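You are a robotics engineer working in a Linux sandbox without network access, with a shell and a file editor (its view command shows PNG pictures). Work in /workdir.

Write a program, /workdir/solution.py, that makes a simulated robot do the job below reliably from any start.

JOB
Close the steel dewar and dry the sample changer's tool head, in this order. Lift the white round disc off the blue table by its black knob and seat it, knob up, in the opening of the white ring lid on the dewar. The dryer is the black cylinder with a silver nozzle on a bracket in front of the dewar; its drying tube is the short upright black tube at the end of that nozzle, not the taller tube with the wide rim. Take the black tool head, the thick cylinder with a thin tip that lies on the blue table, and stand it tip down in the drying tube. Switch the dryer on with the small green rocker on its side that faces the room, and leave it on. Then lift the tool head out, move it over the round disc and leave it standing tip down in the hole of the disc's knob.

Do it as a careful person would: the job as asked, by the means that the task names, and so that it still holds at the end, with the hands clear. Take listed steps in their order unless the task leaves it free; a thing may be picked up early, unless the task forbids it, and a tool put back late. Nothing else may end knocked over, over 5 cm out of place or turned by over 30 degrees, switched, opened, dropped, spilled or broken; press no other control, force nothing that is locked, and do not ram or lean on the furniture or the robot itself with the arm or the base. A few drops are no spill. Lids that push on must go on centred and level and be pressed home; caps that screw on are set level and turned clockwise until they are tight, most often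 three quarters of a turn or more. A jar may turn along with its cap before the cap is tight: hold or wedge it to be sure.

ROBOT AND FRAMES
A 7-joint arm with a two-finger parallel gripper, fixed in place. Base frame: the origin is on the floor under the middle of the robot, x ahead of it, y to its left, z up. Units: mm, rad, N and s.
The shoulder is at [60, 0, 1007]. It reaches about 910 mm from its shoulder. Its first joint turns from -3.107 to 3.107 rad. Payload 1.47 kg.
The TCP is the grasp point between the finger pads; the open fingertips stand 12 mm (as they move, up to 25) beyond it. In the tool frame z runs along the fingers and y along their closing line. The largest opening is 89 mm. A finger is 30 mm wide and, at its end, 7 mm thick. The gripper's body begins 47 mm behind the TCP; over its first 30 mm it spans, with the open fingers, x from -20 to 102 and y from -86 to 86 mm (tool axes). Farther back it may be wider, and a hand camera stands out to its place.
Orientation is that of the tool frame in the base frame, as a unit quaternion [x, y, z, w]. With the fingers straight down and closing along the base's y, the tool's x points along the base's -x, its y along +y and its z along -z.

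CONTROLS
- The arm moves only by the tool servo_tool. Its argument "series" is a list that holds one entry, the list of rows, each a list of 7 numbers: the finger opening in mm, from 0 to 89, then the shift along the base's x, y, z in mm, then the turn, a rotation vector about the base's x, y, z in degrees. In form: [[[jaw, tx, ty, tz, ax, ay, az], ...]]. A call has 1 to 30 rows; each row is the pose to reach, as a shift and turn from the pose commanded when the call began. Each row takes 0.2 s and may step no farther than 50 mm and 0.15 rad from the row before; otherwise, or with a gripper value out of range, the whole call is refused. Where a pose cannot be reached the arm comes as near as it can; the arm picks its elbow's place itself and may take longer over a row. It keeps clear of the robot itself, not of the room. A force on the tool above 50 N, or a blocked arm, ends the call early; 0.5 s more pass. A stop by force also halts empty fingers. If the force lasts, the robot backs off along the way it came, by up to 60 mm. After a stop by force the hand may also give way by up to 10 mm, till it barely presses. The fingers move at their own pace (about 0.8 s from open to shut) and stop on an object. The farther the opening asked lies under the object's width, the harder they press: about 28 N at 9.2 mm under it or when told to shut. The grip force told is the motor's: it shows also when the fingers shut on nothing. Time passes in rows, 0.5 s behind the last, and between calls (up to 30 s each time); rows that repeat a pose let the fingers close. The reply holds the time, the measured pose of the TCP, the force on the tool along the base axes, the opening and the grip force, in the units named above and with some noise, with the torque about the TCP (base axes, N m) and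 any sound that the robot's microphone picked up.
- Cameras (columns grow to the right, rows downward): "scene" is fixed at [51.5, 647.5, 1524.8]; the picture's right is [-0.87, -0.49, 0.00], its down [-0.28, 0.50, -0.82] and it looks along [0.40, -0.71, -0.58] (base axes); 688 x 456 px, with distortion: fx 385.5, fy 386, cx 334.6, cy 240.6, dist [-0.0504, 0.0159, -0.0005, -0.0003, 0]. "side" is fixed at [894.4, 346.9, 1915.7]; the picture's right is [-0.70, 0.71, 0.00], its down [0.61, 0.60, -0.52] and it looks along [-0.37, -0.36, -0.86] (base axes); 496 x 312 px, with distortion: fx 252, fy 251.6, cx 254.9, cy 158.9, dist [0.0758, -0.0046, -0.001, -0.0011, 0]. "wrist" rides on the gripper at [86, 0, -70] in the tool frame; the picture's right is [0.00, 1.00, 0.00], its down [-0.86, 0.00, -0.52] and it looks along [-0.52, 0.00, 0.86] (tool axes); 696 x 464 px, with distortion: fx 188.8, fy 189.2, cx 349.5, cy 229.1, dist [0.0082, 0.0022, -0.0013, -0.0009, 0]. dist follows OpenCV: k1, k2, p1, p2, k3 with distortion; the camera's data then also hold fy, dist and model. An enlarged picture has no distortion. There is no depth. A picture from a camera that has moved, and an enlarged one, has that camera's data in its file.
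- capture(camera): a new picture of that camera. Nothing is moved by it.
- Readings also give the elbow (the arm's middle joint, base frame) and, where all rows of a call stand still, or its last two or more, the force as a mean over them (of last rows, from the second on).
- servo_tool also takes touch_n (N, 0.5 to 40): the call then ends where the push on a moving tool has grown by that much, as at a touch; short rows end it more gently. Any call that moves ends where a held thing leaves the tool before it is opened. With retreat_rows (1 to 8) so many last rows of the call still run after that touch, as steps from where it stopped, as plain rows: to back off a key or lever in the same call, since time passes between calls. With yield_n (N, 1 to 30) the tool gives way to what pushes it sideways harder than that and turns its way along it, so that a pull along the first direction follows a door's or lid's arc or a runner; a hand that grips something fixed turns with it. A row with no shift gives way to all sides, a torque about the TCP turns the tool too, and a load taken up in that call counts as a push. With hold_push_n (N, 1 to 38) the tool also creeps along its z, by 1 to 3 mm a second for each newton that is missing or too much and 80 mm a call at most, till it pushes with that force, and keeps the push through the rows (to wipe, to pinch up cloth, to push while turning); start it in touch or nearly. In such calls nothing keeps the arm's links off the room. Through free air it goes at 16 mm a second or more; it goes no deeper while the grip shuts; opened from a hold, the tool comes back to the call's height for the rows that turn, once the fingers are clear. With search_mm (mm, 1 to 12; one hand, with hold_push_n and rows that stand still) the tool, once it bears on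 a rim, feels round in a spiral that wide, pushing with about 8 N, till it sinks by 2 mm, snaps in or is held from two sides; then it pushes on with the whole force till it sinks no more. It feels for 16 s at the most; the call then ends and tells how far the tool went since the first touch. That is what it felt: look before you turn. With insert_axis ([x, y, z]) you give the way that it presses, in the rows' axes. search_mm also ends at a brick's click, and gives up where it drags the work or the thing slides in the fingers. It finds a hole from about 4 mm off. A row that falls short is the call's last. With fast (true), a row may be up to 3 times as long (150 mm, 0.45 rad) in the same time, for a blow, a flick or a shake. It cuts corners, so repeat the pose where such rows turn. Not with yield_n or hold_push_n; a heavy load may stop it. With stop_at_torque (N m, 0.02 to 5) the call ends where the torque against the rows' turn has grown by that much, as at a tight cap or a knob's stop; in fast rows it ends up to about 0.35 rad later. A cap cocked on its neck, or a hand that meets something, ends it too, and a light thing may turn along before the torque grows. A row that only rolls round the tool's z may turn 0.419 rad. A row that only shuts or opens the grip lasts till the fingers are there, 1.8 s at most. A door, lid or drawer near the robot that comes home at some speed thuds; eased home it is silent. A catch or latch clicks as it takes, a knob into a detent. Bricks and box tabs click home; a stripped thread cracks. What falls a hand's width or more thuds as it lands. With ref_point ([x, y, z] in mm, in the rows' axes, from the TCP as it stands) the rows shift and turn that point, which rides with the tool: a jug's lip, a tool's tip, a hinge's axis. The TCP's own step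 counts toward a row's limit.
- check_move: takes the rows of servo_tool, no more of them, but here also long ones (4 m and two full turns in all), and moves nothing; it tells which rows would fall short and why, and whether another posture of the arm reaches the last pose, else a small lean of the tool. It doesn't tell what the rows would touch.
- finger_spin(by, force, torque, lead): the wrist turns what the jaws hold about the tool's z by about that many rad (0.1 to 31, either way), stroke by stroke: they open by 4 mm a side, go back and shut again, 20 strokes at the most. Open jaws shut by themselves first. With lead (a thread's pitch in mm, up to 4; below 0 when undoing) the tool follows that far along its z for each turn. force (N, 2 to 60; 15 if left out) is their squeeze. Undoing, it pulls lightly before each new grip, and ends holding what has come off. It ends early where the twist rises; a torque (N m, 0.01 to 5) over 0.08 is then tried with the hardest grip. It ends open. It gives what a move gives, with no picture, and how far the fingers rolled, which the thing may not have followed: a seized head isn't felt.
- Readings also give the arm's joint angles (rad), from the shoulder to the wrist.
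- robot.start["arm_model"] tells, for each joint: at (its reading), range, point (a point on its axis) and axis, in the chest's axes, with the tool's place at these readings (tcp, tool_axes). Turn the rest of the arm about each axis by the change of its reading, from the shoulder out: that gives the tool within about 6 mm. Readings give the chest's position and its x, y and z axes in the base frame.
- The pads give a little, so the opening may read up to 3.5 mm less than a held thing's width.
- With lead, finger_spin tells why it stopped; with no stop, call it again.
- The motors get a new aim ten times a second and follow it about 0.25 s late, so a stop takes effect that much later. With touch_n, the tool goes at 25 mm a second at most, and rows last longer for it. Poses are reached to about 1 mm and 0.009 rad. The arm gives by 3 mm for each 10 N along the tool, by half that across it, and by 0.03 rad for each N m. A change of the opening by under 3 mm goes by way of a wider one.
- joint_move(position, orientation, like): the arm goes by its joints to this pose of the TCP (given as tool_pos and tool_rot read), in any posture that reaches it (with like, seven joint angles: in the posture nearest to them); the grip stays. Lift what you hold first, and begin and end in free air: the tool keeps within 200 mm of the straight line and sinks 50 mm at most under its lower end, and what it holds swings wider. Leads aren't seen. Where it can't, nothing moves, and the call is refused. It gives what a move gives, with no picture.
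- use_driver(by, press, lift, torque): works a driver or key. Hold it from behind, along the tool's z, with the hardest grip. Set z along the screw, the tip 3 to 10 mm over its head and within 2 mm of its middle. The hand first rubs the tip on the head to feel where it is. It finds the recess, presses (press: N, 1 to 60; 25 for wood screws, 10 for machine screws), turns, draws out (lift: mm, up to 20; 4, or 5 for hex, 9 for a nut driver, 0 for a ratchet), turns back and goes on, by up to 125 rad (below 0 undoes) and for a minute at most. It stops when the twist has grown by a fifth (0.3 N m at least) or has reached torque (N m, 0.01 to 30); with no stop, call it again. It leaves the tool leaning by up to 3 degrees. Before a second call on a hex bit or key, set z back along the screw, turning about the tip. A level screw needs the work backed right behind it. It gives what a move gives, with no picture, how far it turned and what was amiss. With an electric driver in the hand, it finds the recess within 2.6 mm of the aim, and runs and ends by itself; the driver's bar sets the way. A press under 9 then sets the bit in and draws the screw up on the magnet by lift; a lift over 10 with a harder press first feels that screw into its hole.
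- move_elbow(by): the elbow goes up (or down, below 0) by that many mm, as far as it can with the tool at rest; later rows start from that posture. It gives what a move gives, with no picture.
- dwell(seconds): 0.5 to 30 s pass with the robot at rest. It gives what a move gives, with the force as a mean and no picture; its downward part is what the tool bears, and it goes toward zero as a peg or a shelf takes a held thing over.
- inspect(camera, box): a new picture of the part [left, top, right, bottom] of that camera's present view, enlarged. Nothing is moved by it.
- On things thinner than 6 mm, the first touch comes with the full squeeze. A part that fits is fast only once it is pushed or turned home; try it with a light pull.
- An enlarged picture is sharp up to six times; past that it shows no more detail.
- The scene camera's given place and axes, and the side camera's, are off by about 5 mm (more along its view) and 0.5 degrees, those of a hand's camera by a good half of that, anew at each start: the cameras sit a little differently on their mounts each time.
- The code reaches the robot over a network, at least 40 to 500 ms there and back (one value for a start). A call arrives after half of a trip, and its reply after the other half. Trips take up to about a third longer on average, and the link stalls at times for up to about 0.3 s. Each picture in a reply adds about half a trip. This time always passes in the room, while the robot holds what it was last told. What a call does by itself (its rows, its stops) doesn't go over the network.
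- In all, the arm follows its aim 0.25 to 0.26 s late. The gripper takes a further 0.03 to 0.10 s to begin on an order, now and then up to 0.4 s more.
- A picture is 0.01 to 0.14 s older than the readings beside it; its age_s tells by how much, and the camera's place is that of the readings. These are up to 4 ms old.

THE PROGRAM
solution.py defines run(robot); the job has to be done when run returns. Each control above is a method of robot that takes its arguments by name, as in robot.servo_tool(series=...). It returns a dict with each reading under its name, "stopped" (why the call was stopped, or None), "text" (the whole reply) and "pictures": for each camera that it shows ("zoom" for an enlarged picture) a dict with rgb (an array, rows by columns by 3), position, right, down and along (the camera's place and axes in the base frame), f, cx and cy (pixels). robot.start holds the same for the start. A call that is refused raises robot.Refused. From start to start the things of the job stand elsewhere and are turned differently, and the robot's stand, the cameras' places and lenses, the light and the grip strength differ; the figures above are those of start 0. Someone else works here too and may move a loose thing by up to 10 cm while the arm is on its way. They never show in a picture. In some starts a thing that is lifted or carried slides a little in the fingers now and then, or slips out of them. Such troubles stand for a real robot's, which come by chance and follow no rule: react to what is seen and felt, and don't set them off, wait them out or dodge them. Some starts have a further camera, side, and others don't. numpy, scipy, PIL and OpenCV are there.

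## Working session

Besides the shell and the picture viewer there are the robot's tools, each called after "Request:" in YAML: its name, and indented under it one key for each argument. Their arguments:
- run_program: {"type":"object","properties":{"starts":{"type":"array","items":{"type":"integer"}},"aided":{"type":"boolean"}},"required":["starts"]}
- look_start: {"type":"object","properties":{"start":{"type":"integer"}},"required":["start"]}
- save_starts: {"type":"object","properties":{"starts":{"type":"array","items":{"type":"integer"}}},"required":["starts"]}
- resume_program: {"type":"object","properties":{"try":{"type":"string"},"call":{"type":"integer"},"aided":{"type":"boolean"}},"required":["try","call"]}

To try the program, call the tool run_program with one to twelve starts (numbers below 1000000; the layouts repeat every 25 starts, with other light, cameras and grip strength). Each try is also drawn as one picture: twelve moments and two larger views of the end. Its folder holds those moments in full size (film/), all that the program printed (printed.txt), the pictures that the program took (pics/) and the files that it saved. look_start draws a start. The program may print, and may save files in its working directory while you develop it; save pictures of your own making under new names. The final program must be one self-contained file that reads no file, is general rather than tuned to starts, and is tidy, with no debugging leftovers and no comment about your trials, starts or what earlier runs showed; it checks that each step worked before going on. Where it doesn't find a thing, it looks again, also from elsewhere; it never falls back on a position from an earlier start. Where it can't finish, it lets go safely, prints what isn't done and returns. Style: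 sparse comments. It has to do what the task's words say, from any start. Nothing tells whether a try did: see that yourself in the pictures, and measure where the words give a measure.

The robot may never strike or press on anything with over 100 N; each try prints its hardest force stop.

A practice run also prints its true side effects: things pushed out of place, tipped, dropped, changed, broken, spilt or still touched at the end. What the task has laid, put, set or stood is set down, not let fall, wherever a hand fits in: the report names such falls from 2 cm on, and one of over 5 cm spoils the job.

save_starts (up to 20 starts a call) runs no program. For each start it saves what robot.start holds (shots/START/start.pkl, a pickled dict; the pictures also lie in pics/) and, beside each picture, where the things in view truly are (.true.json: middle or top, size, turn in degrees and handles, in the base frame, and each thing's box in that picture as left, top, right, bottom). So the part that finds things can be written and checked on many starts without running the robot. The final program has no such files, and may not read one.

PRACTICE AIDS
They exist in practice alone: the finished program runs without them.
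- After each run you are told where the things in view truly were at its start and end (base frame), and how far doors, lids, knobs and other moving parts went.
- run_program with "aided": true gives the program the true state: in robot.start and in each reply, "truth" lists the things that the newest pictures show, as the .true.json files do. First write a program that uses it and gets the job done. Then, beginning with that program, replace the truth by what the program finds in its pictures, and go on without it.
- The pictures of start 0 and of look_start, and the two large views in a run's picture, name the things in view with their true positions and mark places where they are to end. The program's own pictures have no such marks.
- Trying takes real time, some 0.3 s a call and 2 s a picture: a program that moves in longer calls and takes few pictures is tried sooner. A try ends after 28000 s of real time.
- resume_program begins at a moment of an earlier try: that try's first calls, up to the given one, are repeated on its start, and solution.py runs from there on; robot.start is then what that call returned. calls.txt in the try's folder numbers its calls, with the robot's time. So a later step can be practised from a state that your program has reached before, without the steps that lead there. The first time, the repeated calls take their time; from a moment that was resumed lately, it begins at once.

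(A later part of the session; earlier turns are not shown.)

```bash
cd /workdir; cat src/a_base.py src/b_arm.py
```

```text
"""Close the dewar, dry the tool head and stand it in the disc. Units: mm, degrees, N."""
from copy import copy
from itertools import cycle
from typing import NamedTuple

import cv2
import numpy as np
from scipy.ndimage import gaussian_filter1d
from scipy.optimize import least_squares
from scipy.spatial.transform import Rotation

UP = np.array([0.0, 0.0, 1.0])
OPEN, SHUT = 89.0, 0.0
TABLE, SEAT, MOUTH = 800.0, 1008.0, 926.5  # heights of the table, the seat in the lid and the tube's mouth
CLEAR, CARRY = 1160.0, 1200.0  # heights at which the empty hand and the hand with the tool head cross the station
DISC_TOP, KNOB_TOP = 8.0, 31.0  # above the disc's underside
KNOB_GRIP = 68.5  # a smaller opening means that the fingers have left the knob's foot
TIP, NECK = 45.0, -67.0  # the tool head's tip and the grip under its collar, along its axis from its shoulder
SLANT = 70.0  # between the fingers and the held tool head, whose tip is on the camera's side
CAMERA_CORNER = np.array([108.0, 0.0, -85.0])  # in the tool frame


class Trouble(Exception):
    """A step did not work out."""


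def unit(v):
    v = np.asarray(v, float)
    return v / np.linalg.norm(v, axis=-1, keepdims=True)


def norm(v):
    return float(np.linalg.norm(v))


def dot(a, b):
    return (a * b).sum(-1)


def turn(vector):
    return Rotation.from_rotvec(vector, degrees=True).as_matrix()


def turn_vector(matrix):
    return Rotation.from_matrix(matrix).as_rotvec(degrees=True)


def bearing(v):
    return float(np.degrees(np.arctan2(v[1], v[0])))


def heading(azimuth):
    return turn(azimuth * UP)[:, 0]


def angle(a, b):
    return float(np.degrees(np.arccos(np.clip(unit(a) @ unit(b), -1, 1))))


def wrap(degrees):
    return (degrees + 180) % 360 - 180


def swing(a, b):
    """The shortest rotation that takes direction a to direction b."""
    axis = np.cross(a, b)
    return turn(unit(axis) * angle(a, b)) if norm(axis) > 1e-9 else np.eye(3)


def aim(azimuth, tilt, roll=0.0):
    """Fingers tilted from straight down toward the azimuth; unrolled, the camera is on top."""
    return turn(azimuth * UP) @ turn([0, -tilt, 0]) @ np.diag([1.0, -1.0, -1.0]) @ turn(roll * UP)


def at_height(point, z):
    return np.array([point[0], point[1], z])


def fingertip(opening):
    """How far the fingertips stand beyond the TCP."""
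    return float(np.interp(opening, [0, 28, 57, 72, 80, 89], [24.4, 25, 21.9, 18.1, 15.7, 12.4]))


class Kinematics:
    def __init__(self, start):
        model = start["arm_model"]
        chest, origin = np.array(start["chest axes"]).T, np.array(start["chest position"])
        self.zero = np.array(model["at"])
        self.low, self.high = np.array(model["range"]).T
        self.points = np.array(model["point"]) @ chest.T + origin
        self.axes = unit(np.array(model["axis"]) @ chest.T)
        self.tcp = chest @ model["tcp"] + origin
        self.rot = Rotation.from_matrix(chest @ np.array(model["tool_axes"]).T).as_matrix()
        self.shoulder = self.points[0]

    def forward(self, q):
        steps = Rotation.from_rotvec(self.axes * (q - self.zero)[:, None]).as_matrix()
        rot, shift, points, axes = np.eye(3), np.zeros(3), [], []
        for point, axis, step in zip(self.points, self.axes, steps):
            points.append(rot @ point + shift)
            axes.append(rot @ axis)
            shift = shift + rot @ (point - step @ point)
            rot = rot @ step
        return rot @ self.tcp + shift, rot @ self.rot, np.array(points), np.array(axes)

    def _strain(self, q):
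        """Residuals that favour an upright elbow, a plain wrist and room to the joints' ends."""
        room = np.minimum(q - self.low, self.high - q)
        stretch = max(0.0, 1.0 - q[3])
        return np.r_[q[2], 0.35 * q[4], 3 * np.maximum(0, 0.4 - room), 3 * stretch]

    def posture(self, pos, rot, near, inertia):
        """The most comfortable joint angles for a pose, or None. inertia favours those close to near."""
        def residuals(q):
            p, r = self.forward(q)[:2]
            return np.r_[p - pos, 4 * turn_vector(r @ rot.T), self._strain(q)]

        azimuth = np.radians(bearing(pos - self.shoulder))
        best, least = None, np.inf
        for wrist in ((0, 0.9, 0), (0, 0.9, 2.2), (0, 0.9, -2.2), (-1, -0.9, -2.2)):
            seed = np.clip([azimuth, 0.3, 0, 1.6, *wrist], self.low + 0.1, self.high - 0.1)
            fit = least_squares(residuals, seed, bounds=(self.low, self.high), max_nfev=40, ftol=1e-4)
            cost = norm(fit.fun[6:]) ** 2 + inertia * norm(fit.x - near) ** 2
            if norm(fit.fun[:6]) < 1.5 and cost < least:
                best, least = fit.x, cost
        return best


class Arm:
    def __init__(self, robot):
        self.robot = robot
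        self.state = robot.start
        self.model = Kinematics(robot.start)
        self.jaw = OPEN
        self.heard = ""
        self.commanded = self.pos, self.rot

    @property
    def pos(self):
        return np.array(self.state["tool_pos"], float)

    @property
    def rot(self):
        return Rotation.from_quat(self.state["tool_rot"]).as_matrix()

    @property
    def joints(self):
        return np.array(self.state["joint angles"], float)

    @property
    def opening(self):
        return self.state["opening"]

    @property
    def holding(self):
        return self.jaw == SHUT and 20 < self.opening < 76

    def radial(self, point):
        return bearing(point - self.model.shoulder)

    def _note(self, reply, commanded):
        self.state = reply
        followed = not reply["stopped"] and self._is_at(*commanded)
        self.commanded = commanded if followed else (self.pos, self.rot)
        self.heard += " ".join(line for line in reply["text"].splitlines() if line.startswith("heard"))
        return reply["stopped"]

    def _rows(self, poses, **options):
        """Passes through the poses, one a row. Returns why it stopped early, or None."""
        for first in range(0, len(poses), 30):
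            part, (pos, rot) = poses[first:first + 30], self.commanded
            rows = [[self.jaw, *(p - pos), *turn_vector(r @ rot.T)] for p, r in part]
            stopped = self._note(self.robot.servo_tool(series=[np.round(rows, 4).tolist()], **options), part[-1])
            if stopped:
                return stopped
        return None

    def line(self, pos, rot=None, step=25.0, touch=None):
        """Moves the TCP straight to a pose. Returns why it stopped early, or None."""
        start, first = self.commanded
        twist = np.zeros(3) if rot is None else turn_vector(rot @ first.T)
        count = int(max(norm(pos - start) / step, norm(twist) / 5)) + 1
        poses = [(start + (pos - start) * k, turn(twist * k) @ first) for k in np.arange(1, count + 1) / count]
        return self._rows(poses, **({"touch_n": touch} if touch else {}))

    def move(self, pos, rot=None, step=25.0):
        """A straight move through free air that has to arrive."""
        rot = self.commanded[1] if rot is None else rot
        stopped = self.line(pos, rot, step)
        if stopped:
            raise Trouble("a move was stopped: " + stopped)
        if not self._is_at(pos, rot):
            self.travel(pos, rot)

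    def feel(self, shift, force, step=2.0):
        """Moves slowly by the shift, or until a touch. Returns whether it touched."""
        return bool(self.line(self.commanded[0] + shift, step=step, touch=force))

    def settle(self):
        """Presses lightly and feels round until what it holds sinks into place."""
        self._rows([self.commanded] * 3, hold_push_n=8, search_mm=4)
        self.commanded = self.pos, self.rot

    def _is_at(self, pos, rot):
        return norm(pos - self.pos) < 6 and norm(turn_vector(rot @ self.rot.T)) < 2.5

    def _posture(self, pos, rot):
        """With a load in the hand, the wrist is kept from flipping over."""
        return self.model.posture(pos, rot, self.joints, 0.1 if self.holding else 0.002)

    def travel(self, pos, rot):
        """Goes by the joints, in short legs, to a comfortable posture at the pose."""
        start, goal = self.joints, self._posture(pos, rot)
        if goal is None:
            raise Trouble("a pose is out of reach")
        change = goal - start
        legs = int(abs(change[0] + change[2]) / 0.9) + 1
        for leg in range(1, legs + 1):
            q = start + change * leg / legs
            p, r = (pos, rot) if leg == legs else self.model.forward(q)[:2]
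            try:
                stopped = self._note(self.robot.joint_move(
                    position=p.tolist(), orientation=Rotation.from_matrix(r).as_quat().tolist(), like=q.tolist()), (p, r))
            except self.robot.Refused:
                count = int(np.abs(q - self.joints).sum() / 0.06) + 2
                path = np.linspace(self.joints, q, count)[1:]
                stopped = self._rows([self.model.forward(k)[:2] for k in path])
            if stopped:
                raise Trouble("a move was stopped: " + stopped)
        if not self._is_at(pos, rot):
            self.line(pos, rot)
        if not self._is_at(pos, rot):
            raise Trouble("the arm fell short of a pose")

    def go(self, pos, rot, height=CLEAR):
        """Goes up, across over the furniture, and down."""
        if self.pos[2] < height - 50:
            self.move(self.within_reach(at_height(self.pos, height), self.rot))
        if pos[2] < height - 50:
            self.travel(self.within_reach(at_height(pos, height), rot), rot)
            self.move(pos, rot)
        else:
            self.travel(pos, rot)

    def reaches(self, pos, rot, bend=0.7):
        q = self._posture(pos, rot)
        return q is not None and q[3] > bend

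    def within_reach(self, pos, rot):
        """The position, drawn toward the robot until the elbow stays well bent."""
        inward = -heading(self.radial(pos))
        for pull in range(0, 300, 30):
            if self.reaches(pos + pull * inward, rot, bend=1.0):
                break
        return pos + pull * inward

    def leaned(self, pos, rot):
        """The orientation, leaned outward no more than it takes to reach the position."""
        for lean in range(20):
            leaned = swing(-UP, aim(self.radial(pos), lean)[:, 2]) @ rot
            if self.reaches(pos, leaned):
                return leaned
        raise Trouble("a pose is out of reach")

    def grip(self, opening):
        self.jaw = float(opening)
        self._rows([self.commanded])

    def rest(self, seconds):
        self._note(self.robot.dwell(seconds=seconds), self.commanded)

    def weight(self):
        self.rest(0.8)
        return -self.state["mean force"][2]
```

```bash
cd /workdir; cat src/c_vision.py
```

```text
class Pose(NamedTuple):
    """Where a round thing is: a point on its axis, and the axis."""
    origin: np.ndarray
    axis: np.ndarray = UP

    def at(self, distance):
        return self.origin + distance * self.axis


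class Picture:
    def __init__(self, data):
        self.rgb = np.asarray(data["rgb"], np.float32)
        self.eye = np.array(data["position"], float)
        self.axes = Rotation.from_matrix([data["right"], data["down"], data["along"]]).as_matrix()
        self.focal = np.array([data["f"], data.get("fy", data["f"])])
        self.middle = np.array([data["cx"], data["cy"]])
        self.dist = np.array(data.get("dist", np.zeros(5)), float)

    def remount(self, error):
        """Corrects the camera's place by a shift and a turn, both in its own axes."""
        self.eye = self.eye + error[:3] @ self.axes
        self.axes = turn(error[3:]).T @ self.axes
        return self

    def project(self, points):
        local = (points - self.eye) @ self.axes.T
        xy = np.clip(local[..., :2] / np.maximum(local[..., 2:], 1e-3), -2.2, 2.2)
        k1, k2, p1, p2, _ = self.dist
        square = (xy * xy).sum(-1, keepdims=True)
        xy = xy * (1 + square * (k1 + square * k2) + 2 * xy @ [[p2], [p1]]) + square * [p2, p1]
        return self.middle + self.focal * xy

    def shades(self, points, tone):
        """A mix of the colour channels at points in the room; nan outside the picture."""
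        pixels = self.project(points).astype(np.float32)
        return cv2.remap(self.rgb @ np.float32(tone), pixels, None, cv2.INTER_LINEAR, borderValue=np.nan)


class Shape:
    """The edges by which a round thing is known, as samples along its rims and walls."""

    def __init__(self, *edges, tone=(0.33, 0.34, 0.33)):
        self.level, self.radius, self.phase, self.light, self.cap, self.is_wall = np.vstack(edges).T
        self.tone = tone

    @staticmethod
    def ring(level, radius, light, count):
        """A whole circle; light is 1 where its outside is the lighter side, else -1."""
        return [[level, radius, phase, light, 0, 0] for phase in np.arange(count) * 360 / count]

    @staticmethod
    def end(level, radius, cap, phases):
        """The outline of a dark cylinder's end that faces along (1) or against (-1) the axis."""
        return [[level, radius, side * phase, 1, cap, 0] for phase in phases for side in (1, -1)]

    @staticmethod
    def wall(first, last, radius, count):
        """Both sides of a dark cylinder."""
        return [[level, radius, side, 1, 0, 1] for level in np.linspace(first, last, count) for side in (1, -1)]

    def outline(self, pose, eye):
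        """Edge points and, square to the line of sight, their directions toward the lighter side."""
        origin, axis = pose.origin[..., None, :], pose.axis[..., None, :]
        height = dot(eye - origin, axis)
        toward = eye - origin - height[..., None] * axis + 1e-6
        grazing = np.arccos(np.minimum(self.radius / np.linalg.norm(toward, axis=-1), 1))
        phase = np.radians(np.where(self.cap * (height - self.level) > 0, 180 - self.phase, self.phase))
        phase = np.where(self.is_wall, self.phase * grazing, phase)[..., None]
        radial = np.cos(phase) * unit(toward) + np.sin(phase) * np.cross(axis, unit(toward))
        points = origin + self.level[:, None] * axis + self.radius[:, None] * radial
        across = unit(np.cross(np.where(self.is_wall[:, None], axis, np.cross(axis, radial)), points - eye))
        return points, across * (self.light * np.sign(dot(across, radial + self.cap[:, None] * axis)))[..., None]

    def match(self, picture, poses, reach):
        """For many poses, how well the shades this far to either side of the edges agree: -1 to 1."""
        origins, axes = np.broadcast_arrays(*poses)
        scores = []
        for k in range(0, len(origins), 4000):
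            points, across = self.outline(Pose(origins[k:k + 4000], axes[k:k + 4000]), picture.eye)
            light, dark = (picture.shades(points + side * reach * across, self.tone) for side in (1, -1))
            scores.append(np.nan_to_num(np.tanh(8 * (light - dark) / (abs(light + dark) + 20))).mean(-1))
        return np.concatenate(scores)

    def search(self, picture, poses, reach, count=4):
        """The best few poses, well apart from each other."""
        origins, axes = np.broadcast_arrays(*poses)
        scores, found = self.match(picture, poses, reach), []
        for _ in range(count):
            k = scores.argmax()
            if scores[k] > 0.2:
                found.append(Pose(origins[k], axes[k]))
            scores[(np.linalg.norm(origins - origins[k], axis=1) < 3 * reach) & (axes @ axes[k] > 0.998)] = 0
        return found

    def edges(self, picture, pose, reach):
        """Model points, the planes of sight of the edges seen near them, and each point's gap to its plane."""
        points, across = self.outline(pose, picture.eye)
        pixel = norm(points.mean(0) - picture.eye) / picture.focal[0]
        steps = np.arange(-reach - 2 * pixel, reach + 2 * pixel, pixel / 4)
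        shades = picture.shades(points[:, None] + steps[:, None] * across[:, None], self.tone)
        seen = np.isfinite(shades).all(1)
        points, across, shades = points[seen], across[seen], shades[seen]
        slope = gaussian_filter1d(shades, 4, order=1)
        peak = (slope > np.roll(slope, 1, 1)) & (slope >= np.roll(slope, -1, 1)) & (abs(steps) < reach + pixel)
        strength = peak * 14 * slope / (abs(shades) + 25)
        best = (np.sqrt(np.maximum(strength, 0)) / (1 + (steps / (reach + pixel)) ** 2)).argmax(1)
        clear = strength[np.arange(len(best)), best] > 0.06
        return points[clear], across[clear], -steps[best[clear]], max(pixel, 0.4), seen.sum()

    def fit(self, pictures, pose, slack, reach=6.0, mount_slack=(1e-6, 1e-6)):
        """Refines a pose. slack is how far it may be off: sideways, in height, in tilt and in heading.
        Returns the pose, the share of the edges that agree with it, and the camera's mounting error."""
        stiffness = 1 / np.repeat([*slack, *mount_slack], [2, 1, 2, 1, 3, 3]) ** 2
        total = np.zeros(12)
        for window in np.r_[reach, np.geomspace(reach, 1.0, 5), 1.0]:
            views = [copy(picture).remount(total[6:]) for picture in pictures]
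            rows, gaps, pixels, seen = [], [], [], 0
            for view in views:
                points, across, gap, pixel, count = self.edges(view, pose, window)
                spin = np.radians(np.cross(points - pose.origin, across))
                pan = np.radians(np.cross(across, points - view.eye))
                rows.append(np.hstack([across, spin, -across @ view.axes.T, pan @ view.axes.T]))
                gaps.append(gap)
                pixels.append(np.full(len(gap), pixel))
                seen += max(count, 0.7 * len(self.level))
            rows, gaps, pixels = np.vstack(rows), np.concatenate(gaps), np.concatenate(pixels)
            step = np.zeros(12)
            for scale in np.geomspace(window / 2, window / 8, 6):
                weights = 1 / (1 + ((gaps + rows @ step) / (scale + pixels / 3)) ** 2) ** 2 / pixels ** 2
                step = -np.linalg.solve(rows.T * weights @ rows + np.diag(stiffness),
                                        rows.T * weights @ gaps + stiffness * total)
            total += step
            pose = Pose(pose.origin + step[:3], turn(step[3:6]) @ pose.axis)
        return pose, (abs(gaps + rows @ step) < 0.8 * pixels + 0.2).sum() / seen, total[6:]

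    def best(self, picture, poses, reach, slack):
        """The best fitting pose near any of these and its quality, or (None, 0)."""
        fits = [self.fit([picture], pose, slack, reach + 1)[:2] for pose in self.search(picture, poses, reach)]
        return max(fits, key=lambda fit: fit[1], default=(None, 0.0))


def grid(centre, half, step):
    """Points of a level circular patch."""
    ticks = np.arange(-half, half + step / 2, step)
    offsets = np.stack(np.meshgrid(ticks, ticks, [0.0]), -1).reshape(-1, 3)
    return centre + offsets[np.linalg.norm(offsets, axis=1) <= half + step / 2]


def combine(origins, axes):
    return Pose(np.repeat(origins, len(axes), 0), np.tile(axes, (len(origins), 1)))


def around(pose, half, step, spread=0):
    """Poses shifted up to half sideways and turned up to spread about the vertical."""
    axes = [turn(k * UP) @ pose.axis for k in np.arange(-spread, spread + 0.1, 0.75 * step)]
    return combine(grid(pose.origin, half, step), axes)


class Thing(NamedTuple):
    name: str
    sketch: Shape  # a few edges, for searching wide pictures
    shape: Shape
    step: float  # of that search
    span: tuple  # levels along the axis, and the radius round them, that a close-up has to show
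    slack: tuple
    quality: float


# Origins: the seat in the lid, the underside of the disc, the tube's mouth, the shoulder behind the tool's tip.
ring, end, wall = Shape.ring, Shape.end, Shape.wall
KNOB_EDGES = ring(11.9, 35.8, 1, 32) + ring(31, 21.4, -1, 24) + ring(31, 10.5, 1, 16)
HEAD_EDGES = end(-139.5, 28, -1, (10, 30, 50)) + wall(-136, -109, 28, 8)
BODY_EDGES = end(-106, 28, 1, (50, 56, 62, 68)) + end(-95.6, 19.6, 1, (56, 63, 70)) + wall(-78, -5, 14.55, 14)
TIP_EDGES = end(-0.2, 14.55, 1, (34, 41, 48, 55)) + wall(18, 43, 5.7, 6) + end(45, 5.7, 1, (5, 20, 35, 50))
NOT_BLACK, BLUE = (-0.5, 0, 1.5), (-1, 0, 1.15)

LID = Thing("ring lid", Shape(ring(-2.3, 84.6, 1, 16), ring(9.8, 157.2, -1, 20)),
            Shape(ring(-2.3, 84.6, 1, 60), ring(9.8, 157.2, -1, 60)), 10, ([5], 170), (20, 10, 0.01, 0.01), 0.6)
DISC = Thing("disc", Shape(ring(11.9, 35.8, 1, 12), ring(6.6, 95, -1, 20)),
             Shape(KNOB_EDGES, ring(6.6, 95, -1, 48)), 10, ([10], 110), (20, 5, 3, 0.01), 0.5)
TUBE = Thing("drying tube", Shape(ring(0, 14.5, 1, 12), ring(0, 19.8, 1, 12)),
             Shape(ring(0, 14.5, 1, 36), ring(0, 19.8, 1, 24)), 3, ([0], 60), (5, 0.5, 0.01, 0.01), 0.65)
TOOL = Thing("tool head",
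             Shape(wall(-130, -112, 28, 2), end(-106, 28, 1, [50]), wall(-82, -8, 14.55, 6), end(0, 14.55, 1, [45]),
                   wall(22, 36, 5.7, 2), end(45, 5.7, 1, [10]), tone=BLUE),
             Shape(HEAD_EDGES, BODY_EDGES, TIP_EDGES, tone=NOT_BLACK), 8, ([-130, 40], 45), (10, 1, 0.3, 10), 0.6)
STANDING_TOOL = Shape(HEAD_EDGES, BODY_EDGES, tone=NOT_BLACK)
HELD_TOOL = Shape(wall(-45, -5, 14.55, 12), TIP_EDGES, tone=NOT_BLACK)


def green_patch(picture):
    """The line of sight to the largest green patch and its height as an angle, or None."""
    red, green, blue = cv2.split(cv2.GaussianBlur(picture.rgb, (0, 0), 1))
    mask = (green > 1.45 * red + 8) & (green > 1.15 * blue + 2)
    boxes = cv2.connectedComponentsWithStats(mask.astype(np.uint8))[2][1:]
    if not len(boxes) or boxes[:, 4].max() < 40:
        return None
    box = boxes[boxes[:, 4].argmax()]
    middle = box[:2] + (box[2:4] - 1) / 2
    return unit(np.r_[(middle - picture.middle) / picture.focal, 1] @ picture.axes), box[3] / picture.focal[1]


class Eye:
    """The wrist camera."""

    def __init__(self, robot, arm):
        self.robot, self.arm = robot, arm
        self.lens = Picture(robot.start["pictures"]["wrist"])
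        self.place, self.axes = (self.lens.eye - arm.pos) @ arm.rot, self.lens.axes @ arm.rot
        self.error = np.zeros(6)

    def face(self, target, side, tilt, distance):
        """Takes the camera to where it sees the target above the fingers."""
        rot = aim(self.arm.radial(target) + side, tilt)
        pos = target - rot @ (distance * unit(self.axes[2] - 0.14 * self.axes[1]) + self.place)
        self.arm.go(self.arm.within_reach(at_height(pos, max(pos[2], CLEAR - 45)), rot), rot)

    def wide(self):
        return Picture(self.robot.capture(camera="wrist")["pictures"]["wrist"]).remount(self.error)

    def zoom(self, pose, levels, radius):
        """A close-up of everything within the radius of these levels on a pose's axis."""
        lens = self.lens
        lens.eye, lens.axes = self.arm.pos + self.arm.rot @ self.place, self.axes @ self.arm.rot.T
        offsets = radius * np.vstack([lens.axes[:2], -lens.axes[:2]])
        pixels = lens.project(np.vstack([pose.at(level) + offsets for level in levels]))
        corner = np.array(lens.rgb.shape[1::-1]) - 1
        box = np.r_[np.clip(pixels.min(0), 0, corner - 40), np.clip(pixels.max(0), 40, corner)]
        reply = self.robot.inspect(camera="wrist", box=box.astype(int).tolist())
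        return Picture(reply["pictures"]["zoom"]).remount(self.error)

    def measure(self, thing, rough, half=18):
        """The thing's pose from a close-up, or None if it is not near the rough pose."""
        step = 0.3 * thing.step
        poses = around(rough, half, step, 12 * (thing is TOOL))
        pose, quality = thing.shape.best(self.zoom(rough, *thing.span), poses, step, thing.slack)
        return pose if quality > thing.quality else None

    def locate(self, thing, hints):
        """Searches round the hinted poses, then all round the robot, each time from another side."""
        sweep = [hints[-1]._replace(origin=at_height(self.arm.model.shoulder + 560 * heading(k), hints[-1].origin[2]))
                 for k in (45, 0, 90, -45, -90)]
        for hint, (side, tilt) in zip(hints + hints[-1:] + sweep, cycle([(0, 35), (-25, 42), (25, 28)])):
            self.face(hint.origin, side, tilt, 320)
            poses = around(hint, 240, thing.step, 180 * (thing is TOOL))
            for rough in thing.sketch.search(self.wide(), poses, 0.85 * thing.step):
                pose = self.measure(thing, rough)
                if pose:
                    return pose
        raise Trouble(f"the {thing.name} is not to be found")

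    def calibrate(self, lid):
        """Views the lid from four sides, which gives its place and the camera's true mounting."""
        self.error, pictures = np.zeros(6), []
        for side, tilt in ((0, 35), (-70, 35), (0, 8), (70, 35)):
            self.face(lid.origin, side, tilt, 270)
            pictures.append(self.zoom(lid, *LID.span))
        lid, quality, error = LID.shape.fit(pictures, lid, (20, 0.1, 0.01, 0.01), 8, (5, 0.5))
        if quality < LID.quality:
            raise Trouble("the views of the ring lid do not agree")
        self.error = error
        return Pose(at_height(lid.origin, SEAT))

    def held_tool(self):
        self.arm.rest(0.6)
        pos, rot = self.arm.pos, self.arm.rot
        slant, level, depth = np.mgrid[52:102:1.5, -13:14:3, -12:22:2.5].reshape(3, -1)
        axes = np.c_[np.sin(np.radians(slant)), 0 * slant, np.cos(np.radians(slant))] @ rot.T
        poses = Pose(pos + np.outer(depth, rot[:, 2]) - (NECK + level)[:, None] * axes, axes)
        picture = self.zoom(Pose(pos, rot @ turn([0, SLANT + 8, 0])[:, 2]), [0, 110], 35)
        pose, quality = HELD_TOOL.best(picture, poses, 2.5, (20, 20, 10, 10))
        if quality < 0.65:
            raise Trouble("the tool head is not seen in the fingers")
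        return pose

    def standing_tool(self, hole):
        """The pose of the tool head if it stands in the hole, else None."""
        poses = combine(grid(hole, 8, 4), unit(grid(-140 * UP, 28, 3.5)))
        pose, quality = STANDING_TOOL.best(self.zoom(Pose(hole), [0, 130], 45), poses, 2.5, (4, 2, 10, 10))
        return pose if quality > 0.6 and norm(pose.origin - hole) < 14 else None
```

```bash
cd /workdir; cat src/d_job.py
```

```text
def lying(place):
    """The tool head on the table: it rests on its thick end and its tip."""
    return Pose(at_height(place, TABLE + 16), aim(0, 83)[:, 2])


class Job:
    def __init__(self, robot):
        self.robot = robot
        self.arm = Arm(robot)
        self.eye = Eye(robot, self.arm)
        self.lid = self.tube = self.knob = self.along_table = None
        self.knob_side = 0  # a second grip on the knob comes from another side
        self.disc_hints, self.tool_hints = [], []
        self.tool_hole = None  # the hole in which the tool head may be standing
        self.taken_at = None  # the hand's pose when it shut on what it holds

    def sightings(self, thing, height):
        """Where the first pictures seem to show a thing, the likeliest place first."""
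        poses = Pose(grid(at_height(self.arm.model.shoulder, height), 820, thing.step))
        scores = [thing.sketch.match(Picture(data), poses, 0.9 * thing.step)
                  for data in self.robot.start["pictures"].values()]
        return [Pose(poses.origin[score.argmax()]) for score in sorted(scores, key=np.max, reverse=True)]

    def find_lid(self):
        rough = self.eye.locate(LID, self.sightings(LID, SEAT))
        self.lid = self.eye.calibrate(Pose(at_height(rough.origin, SEAT))).origin
        self.disc_hints = self.sightings(DISC, TABLE)

    def find_tube(self):
        tube = self.eye.locate(TUBE, [Pose(at_height(self.lid + 450 * heading(self.along_table + 150), MOUTH))])
        self.eye.face(tube.origin, -20, 40, 240)
        tube = self.eye.measure(TUBE, tube, half=6)
        if tube is None:
            raise Trouble("the drying tube is not where it was first seen")
        self.tube = tube.origin

    def seat_disc(self):
        if not self.arm.holding:
            self.take_disc()
        self.carry_disc()
        self.lay_disc()
        self.eye.face(self.lid, 0, 30, 250)
        disc = self.eye.measure(DISC, Pose(self.lid))
        if not disc or norm(disc.origin - self.lid) > 7 or disc.origin[2] > SEAT + 1.7 or angle(disc.axis, UP) > 1.2:
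            raise Trouble("the disc does not lie in its seat")
        self.knob = at_height(disc.origin, SEAT + KNOB_TOP)

    def disc_grasp(self, disc):
        """Fingertips flat on the disc; beside the dewar, the camera is turned away from it."""
        arm, outward, above = self.arm, disc.origin - self.lid, disc.at(50)
        azimuth = bearing(outward) if norm(outward) > 200 else arm.radial(above)
        tilt = swing(UP, disc.axis) if angle(disc.axis, UP) > 1.5 else np.eye(3)
        rot = tilt @ aim(azimuth + self.knob_side, 0)
        if not arm.reaches(above, rot):
            rot = arm.leaned(above, tilt @ aim(arm.radial(above), 0))
        return disc.at(DISC_TOP) - fingertip(80) * rot[:, 2], rot

    def take_disc(self):
        """The knob is a cone that holds only at its foot, so the fingertips go down onto the disc."""
        arm = self.arm
        disc = self.eye.locate(DISC, self.disc_hints)
        self.disc_hints.insert(0, Pose(disc.origin))
        if self.along_table is None:
            self.along_table = bearing(disc.origin - self.lid)
        grasp, rot = self.disc_grasp(disc)
        arm.go(arm.within_reach(grasp + 90 * UP, rot), rot)
        arm.grip(80)
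        disc = self.eye.measure(DISC, disc)
        if not disc:
            raise Trouble("the disc is no longer where it was")
        grasp, rot = self.disc_grasp(disc)
        arm.move(arm.within_reach(grasp + 45 * UP, rot), rot)
        arm.move(grasp + 28 * UP, step=10)
        touched = arm.feel(-36 * UP, 3, step=3)
        there = self.eye.measure(DISC, disc, half=6)
        if not touched or not there or norm((there.origin - disc.origin)[:2]) > 4 or arm.pos[2] > grasp[2] + 6:
            raise Trouble("the knob is not between the fingers")
        arm.line(arm.commanded[0] - 2 * UP)
        self.shut()
        self.knob_side = 22 - self.knob_side
        arm.line(arm.pos + 20 * UP, step=4)
        if arm.opening < KNOB_GRIP or arm.weight() < 1.2:
            self.let_go()
            raise Trouble("the knob slid out of the fingers")

    def carry_disc(self):
        """Raises the disc over the table, clear of the dewar's flange, and takes it low over the lid."""
        arm, over = self.arm, self.lid + 72 * UP
        level = aim(bearing(arm.rot[:, 0]), 0)
        if arm.pos[2] < SEAT:
            outward = at_height(arm.pos - self.lid, 0)
            beside = over + 360 * unit(outward)
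            if norm(outward) < 350:
                arm.move(at_height(beside, arm.pos[2]), step=15)
            arm.move(beside, arm.leaned(beside, level))
        self.disc_hints.insert(0, Pose(self.lid))
        arm.move(over, arm.leaned(over, level))
        if arm.opening < KNOB_GRIP:
            self.let_go()
            raise Trouble("the knob slid in the fingers")

    def lay_disc(self):
        arm = self.arm
        rot = arm.leaned(self.lid + 30 * UP, aim(bearing(arm.rot[:, 0]), 0))
        seated = self.lid - (fingertip(arm.opening) + DISC_TOP) * rot[:, 2]
        arm.move(seated + 14 * UP, rot, step=6)
        arm.feel(-22 * UP, 4)
        if arm.holding and arm.pos[2] > seated[2] + 2:
            arm.settle()
        arm.grip(82)
        above = arm.pos + 40 * UP
        arm.move(above, arm.leaned(above, rot), step=10)
        arm.grip(OPEN)

    def shut(self):
        self.arm.grip(SHUT)
        self.taken_at = self.arm.pos, self.arm.rot

    def let_go(self):
        """Lowers whatever is between the fingers until it is borne, and opens."""
        if self.arm.jaw == SHUT and self.arm.opening > 4:
            self.arm.feel(-70 * UP, 3, step=3)
        self.arm.grip(OPEN)

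    def stand_tool_in_tube(self):
        self.stand_tool(self.tube)

    def stand_tool_in_knob(self):
        self.stand_tool(self.knob)

    def stand_tool(self, hole):
        if not self.arm.holding:
            tool = None if self.tool_hole is None else self.view_standing_tool(self.tool_hole)
            if tool:
                self.take_standing_tool(tool)
            else:
                self.take_lying_tool()
        self.insert_tool(hole)
        if not self.eye.standing_tool(hole):
            raise Trouble("the tool head does not stand in the hole")

    def facing_hole(self, hole, tilt=SLANT):
        """The hand at a hole, with the camera underneath and beside the dryer's nozzle."""
        return aim(self.arm.radial(hole) + 20, tilt, 180)

    def stand_back(self, hole):
        """A place from which the camera sees all of the tool head in a hole, clear of the taller tube."""
        rot = self.facing_hole(hole)
        return hole + 110 * UP - 70 * rot[:, 2] + 50 * rot[:, 1], rot

    def view_standing_tool(self, hole):
        self.arm.go(*self.stand_back(hole), CARRY)
        return self.eye.standing_tool(hole)

    def reach_neck(self, tool, rot):
        self.arm.move(tool.at(NECK) - 65 * rot[:, 2], rot)
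        if self.arm.line(tool.at(NECK) - 6 * rot[:, 2], step=10, touch=5):
            raise Trouble("the fingers met something on their way to the tool head")

    def lift_tool(self, height):
        arm = self.arm
        self.shut()
        if not 25 < arm.opening < 33:
            arm.grip(OPEN)
            raise Trouble("the fingers missed the tool head's neck")
        arm.line(arm.pos + height * UP, step=6)
        if not 25 < arm.opening < 33 or arm.weight() < 1.8:
            self.let_go()
            raise Trouble("the tool head did not come up with the hand")

    def take_standing_tool(self, tool):
        self.reach_neck(tool, swing(-UP, tool.axis) @ self.facing_hole(tool.origin))
        self.lift_tool(TIP + 15)

    def take_lying_tool(self):
        """Takes it by the neck and, still low over the table, turns it onto a finger's pad."""
        arm = self.arm
        tool = self.eye.locate(TOOL, self.tool_hints + [lying(self.lid + 600 * heading(self.along_table))])
        self.tool_hints = [lying(tool.origin)]
        rot = arm.leaned(tool.at(NECK) + 30 * UP, aim(bearing(tool.axis), 83 - SLANT))
        arm.go(arm.within_reach(tool.at(NECK) - 110 * rot[:, 2], rot), rot)
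        tool = self.confirm_tool(tool)
        self.reach_neck(tool, rot)
        self.confirm_tool(tool)
        self.lift_tool(25)
        outward = arm.radial(arm.pos)
        arm.travel(arm.pos + 85 * UP + 50 * heading(outward), aim(outward, 75, -90))

    def confirm_tool(self, before):
        tool = self.eye.measure(TOOL, before, half=9)
        if not tool or norm(tool.at(NECK) - before.at(NECK)) > 6:
            raise Trouble("the tool head is no longer where it was")
        return tool

    def insert_tool(self, hole):
        """On the way the fingers are level, so the collar rests on them should the tool head slide."""
        arm = self.arm
        for place in (arm.pos, hole):
            level = self.facing_hole(place, 90)
            arm.travel(arm.within_reach(at_height(place, CARRY), level), level)
        for _ in range(4):
            tool = self.eye.held_tool()
            upright = swing(tool.axis, -UP)
            rot, inserted = upright @ arm.rot, hole + upright @ (arm.pos - tool.origin)
            hover = inserted + (TIP + 30) * UP
            if angle(tool.axis, -UP) < 1.5 and norm(hover - arm.pos) < 10:
                break
            arm.move(hover, rot, step=15)
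        lowest = max(inserted[2] - 8, hole[2] - 18 - (rot @ CAMERA_CORNER)[2])
        arm.move(inserted + (TIP + 8) * UP, rot, step=10)
        arm.feel((lowest - arm.pos[2]) * UP, 4, step=3)
        if arm.pos[2] > inserted[2] + 22:
            arm.line(arm.pos + 40 * UP, step=10)
            raise Trouble("the tool head's tip missed the hole")
        self.tool_hole = hole
        arm.grip(OPEN)
        arm.rest(1)
        arm.move(arm.pos - 65 * rot[:, 2], step=15)
        arm.move(*self.stand_back(hole))

    def find_rocker(self, rot, tips):
        """Triangulates the green rocker from two places in front of the dryer."""
        guess = at_height(self.tube + 160 * heading(self.along_table + 10), MOUTH - 65)
        back, rays = -heading(bearing(rot[:, 2])), []
        for out, up in ((110, 160), (100, 20), (130, 90), (70, 120)):
            self.arm.go(guess + out * back + up * UP - tips, rot, CLEAR if not rays else TABLE)
            picture = self.eye.zoom(Pose(guess), [0], 90)
            patch = green_patch(picture)
            if patch:
                rays.append((np.eye(3) - np.outer(patch[0], patch[0]), picture.eye))
            if len(rays) == 2:
                rocker = np.linalg.solve(sum(a for a, _ in rays), sum(a @ eye for a, eye in rays))
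                if all(norm(a @ (rocker - eye)) < 4 for a, eye in rays) and norm(rocker - guess) < 90:
                    return rocker
                rays.pop(0)
        raise Trouble("the green rocker is not to be found")

    def switch_on(self):
        """Presses the rocker's upper half, marked I, with the edge of the shut fingers."""
        arm = self.arm
        facing = bearing(self.lid - self.tube) - 58
        rot, inward = aim(facing - 12, 55), heading(facing)
        tips = rot @ [15, 0, fingertip(SHUT)]
        arm.move(arm.within_reach(at_height(arm.pos, CLEAR), arm.rot))
        arm.grip(SHUT)
        rocker = self.find_rocker(rot, tips)
        ready = rocker + 10 * UP - 70 * inward - tips
        arm.move(ready, rot)
        before = green_patch(self.eye.zoom(Pose(rocker), [0], 45))
        arm.move(ready + 54 * inward)
        arm.heard = ""
        arm.feel(24 * inward, 8, step=1.5)
        arm.move(ready)
        after = green_patch(self.eye.zoom(Pose(rocker), [0], 45))
        arm.move(ready - 20 * inward + 200 * UP)
        arm.grip(OPEN)
        if "click" not in arm.heard and not (before and after and after[1] > 1.08 * before[1]):
            raise Trouble("the rocker did not tip over")
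        arm.rest(10)

    def clear_hand(self):
        self.arm.move(self.arm.pos - 60 * heading(bearing(self.arm.rot[:, 2])) + 40 * UP)

    def recover(self):
        """Leaves the hand empty and free, unless it still holds its load."""
        arm = self.arm
        arm.rest(1)
        if not arm.holding:
            self.let_go()
            arm.line(arm.pos - 50 * arm.rot[:, 2], step=10)

    def put_back(self):
        """Sets a held thing down where it was taken up, and lifts the hand."""
        arm = self.arm
        if arm.holding:
            pos, rot = self.taken_at
            arm.go(arm.within_reach(pos + 100 * UP, rot), rot, CARRY)
            arm.move(pos + 60 * UP)
        self.let_go()
        arm.move(arm.pos - 50 * arm.rot[:, 2], step=10)

    def attempt(self, step, tries=6):
        for _ in range(tries):
            try:
                step()
                return True
            except (Trouble, self.robot.Refused) as trouble:
                print(f"{step.__name__.replace('_', ' ')}: {trouble}")
                self.recover()
        return False


def run(robot):
    job = Job(robot)
    steps = [job.find_lid, job.seat_disc, job.find_tube, job.stand_tool_in_tube, job.switch_on,
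             job.stand_tool_in_knob, job.clear_hand]
    for done, step in enumerate(steps):
        if not job.attempt(step):
            job.attempt(job.put_back, tries=1)
            print("Not done:", ", ".join(step.__name__.replace("_", " ") for step in steps[done:]))
            return
    print("The dewar is closed, the dryer is on and the tool head stands in the disc's knob.")
```

```bash
cd /workdir; cat src/dev_spy.py src/dev_wrap.py tr.py sh.py slide.py; cat runs/040_start4/printed.txt; cat runs/040_start24/printed.txt;  cat runs/040_start19/printed.txt
```

```text
import pickle as _pickle
_TRACE = []
def trace(*a): _TRACE.append(' '.join(str(x) for x in a))
class Spy:
    def __init__(self, robot):
        self.r = robot; self.Refused = robot.Refused; self.start = dict(robot.start); self.n = 0; self.log = []
        if 'arm_model' not in self.start: self.start.update(ARMSTART)
        self.truth = {t['name']: t for t in robot.start.get('truth', [])}
        self.tag = 'start'; self.last = robot.start
        self._keep('start', {}, robot.start)
    def _keep(self, name, kw, o):
        self.log.append(dict(call=name, tag=self.tag, kw={k: v for k, v in kw.items() if k != 'series'}, out={k: v for k, v in o.items() if k != 'pictures'},
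                             pics={k: {**{a: b for a, b in p.items() if a != 'rgb'}, 'png': cv2.imencode('.jpg', p['rgb'], [1, 98, cv2.IMWRITE_JPEG_SAMPLING_FACTOR, cv2.IMWRITE_JPEG_SAMPLING_FACTOR_444])[1] if SAVE_PICS else None} for k, p in o.get('pictures', {}).items()}, last={k: v for k, v in self.last.items() if k not in ('pictures', 'truth')}))
    def save(self):
        _pickle.dump(self.log, open('log.pkl', 'wb')); open('trace.txt', 'w').write('\n'.join(_TRACE) + '\n')
    def __getattr__(self, name):
        def call(**kw):
            self.n += 1
            try: o = getattr(self.r, name)(**kw)
            except self.r.Refused as e:
                trace('#%d %s REFUSED %s' % (self.n, name, e)); raise
            self.truth.update({t['name']: t for t in o.get('truth', [])})
            if 'tool_pos' in o:
                self.last = o
                extra = [l for l in o['text'].splitlines() if l.startswith(('heard', 'out of'))]
                trace('#%d %s t=%.0f p=%s F=%s o=%s q=%s %s %s' % (self.n, name[:5], o['t'], o['tool_pos'], o['ft_force'], o['opening'], np.round(o['joint angles'], 2).tolist(), (o['stopped'] or '')[:90], extra or ''))
            else:
                trace('#%d %s %s' % (self.n, name, self.tag), *['| %s %s t%s y%s' % (t['name'], t.get('centre'), t.get('tilt'), t.get('yaw')) for t in o.get('truth', []) if t['name'] in ('round disc', 'tool head')])
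            self._keep(name, kw, o)
            return o
        return call
SAVE_PICS = False

import sys as _sys, time as _time, traceback as _tb
def _r(v): return np.round(np.asarray(v, float), 1).tolist()
def _instrument():
    best = Shape.best
    def traced(self, picture, poses, reach, slack):
        pose, q = best(self, picture, poses, reach, slack)
        trace('      BEST %s q=%.2f' % (_sys._getframe(1).f_code.co_name, q), *([] if pose is None else [_r(pose.origin), 'tilt %.1f az %.0f' % (min(angle(pose.axis, UP), angle(pose.axis, -UP)), bearing(pose.axis))]))
        return pose, q
    Shape.best = traced
    def wrap_method(cls, name):
        f = getattr(cls, name)
        def g(self, *a, **k):
            old = self.robot.tag; self.robot.tag = name + ('-' + a[0].name.split()[-1] if a and isinstance(a[0], Thing) else '')
            if name not in ('measure', 'held_tool', 'held_disc', 'standing_tool'): trace('>>', self.robot.tag)
            try:
                out = f(self, *a, **k)
                if name == 'calibrate': trace('      CAL', _r(out.origin), np.round(self.error, 2).tolist(), self.robot.truth.get('ring lid seat', {}).get('top'))
                if name == 'find_rocker': trace('      ROCKER', _r(out), self.robot.truth.get('dryer switch', {}).get('centre'))
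                return out
            except Exception as e:
                if cls is Job and name in ('find_lid', 'find_tube', 'seat_disc', 'stand_tool', 'switch_on', 'clear_hand', 'put_back'): trace('!! %s after call %d: %s' % (name, self.robot.n, e))
                raise
            finally: self.robot.tag = old
        g.__name__ = name
        setattr(cls, name, g)
    for n in ('locate', 'measure', 'calibrate', 'held_tool', 'standing_tool'): wrap_method(Eye, n)
    for n in ('find_lid', 'find_tube', 'seat_disc', 'take_disc', 'carry_disc', 'lay_disc', 'stand_tool', 'take_lying_tool', 'take_standing_tool', 'view_standing_tool', 'insert_tool', 'switch_on', 'find_rocker', 'clear_hand', 'recover', 'put_back'): wrap_method(Job, n)
_instrument()
_run = run
def run(robot):
    robot = Spy(robot)
    try: _run(robot)
    finally: robot.save()
import sys,re
# tr.py run [from-pattern [lines]] : compact trace
L=open('runs/'+sys.argv[1]+'/trace.txt').read().splitlines()
if len(sys.argv)>2:
    k=[i for i,l in enumerate(L) if re.search(sys.argv[2],l)]; k=k[0] if k else 0
    L=L[max(0,k-int(sys.argv[4]) if len(sys.argv)>4 else k):k+(int(sys.argv[3]) if len(sys.argv)>3 else 40)]
for l in L:
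    l=re.sub(r' q=\[.*?\]','',l).replace('stopped in row','STOP').replace('the force on the tool changed by as much as was asked; the commanded po','touch').replace(', ',' ')
    print(l[:170])
import re,sys
run,a,b=sys.argv[1],int(sys.argv[2]),int(sys.argv[3]); on=False
for l in open('runs/'+run+'/trace.txt'):
    m=re.match(r'#(\d+)',l)
    if m: on=a<=int(m.group(1))<=b
    if on:
        l=l.rstrip().replace('stopped in row','STOP').replace('the force on the tool changed by as much as was asked; the commanded po','touch').replace(', ',' ')
        if 'q' not in sys.argv[4:]: l=re.sub(r' q=\[.*?\]','',l)
        if 't' not in sys.argv[4:]: l=l.split('| tool head')[0]
        print(l[:175])
import sys,glob,re,pickle,numpy as np
from scipy.spatial.transform import Rotation as R
for run in sorted(sum([glob.glob('runs/'+a+'*') for a in sys.argv[1:]],[])):
    L=pickle.load(open(run+'/log.pkl','rb'))
    g=max(e['out'].get('gripper_force',0) for e in L)
    out=[]
    for e in L:
        if e['tag'] in('held_tool',) and e['call']=='inspect':
            t={t['name']:t for t in e['out'].get('truth',[])}.get('tool head')
            if t:
                p=np.array(e['last']['tool_pos']);r=R.from_quat(e['last']['tool_rot']).as_matrix()
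                c=(np.array(t['centre'])-p)@r
                out.append('(%.0f,%.0f)'%(c[0],c[2]))
    d=[]
    for e in L:
        if e['tag'] in('held_disc',) and e['call']=='inspect':
            t={t['name']:t for t in e['out'].get('truth',[])}.get('round disc')
            if t:
                p=np.array(e['last']['tool_pos']);r=R.from_quat(e['last']['tool_rot']).as_matrix()
                c=(np.array(t['centre'])-p)@r
                d.append('(%.1f,%.1f,%.1f) o%.1f'%(*c,e['last']['opening']))
    print(run[5:],'grip',g,'tool',*out,'| disc',*d, '| lost',sum('left the tool' in (e['out'].get('stopped') or '') for e in L))
seat disc: a move was stopped: stopped in row 7: the held thing left the tool; the commanded pose is now the measured one
The dewar is closed, the dryer is on and the tool head stands in the disc's knob.
The dewar is closed, the dryer is on and the tool head stands in the disc's knob.
The dewar is closed, the dryer is on and the tool head stands in the disc's knob.
```

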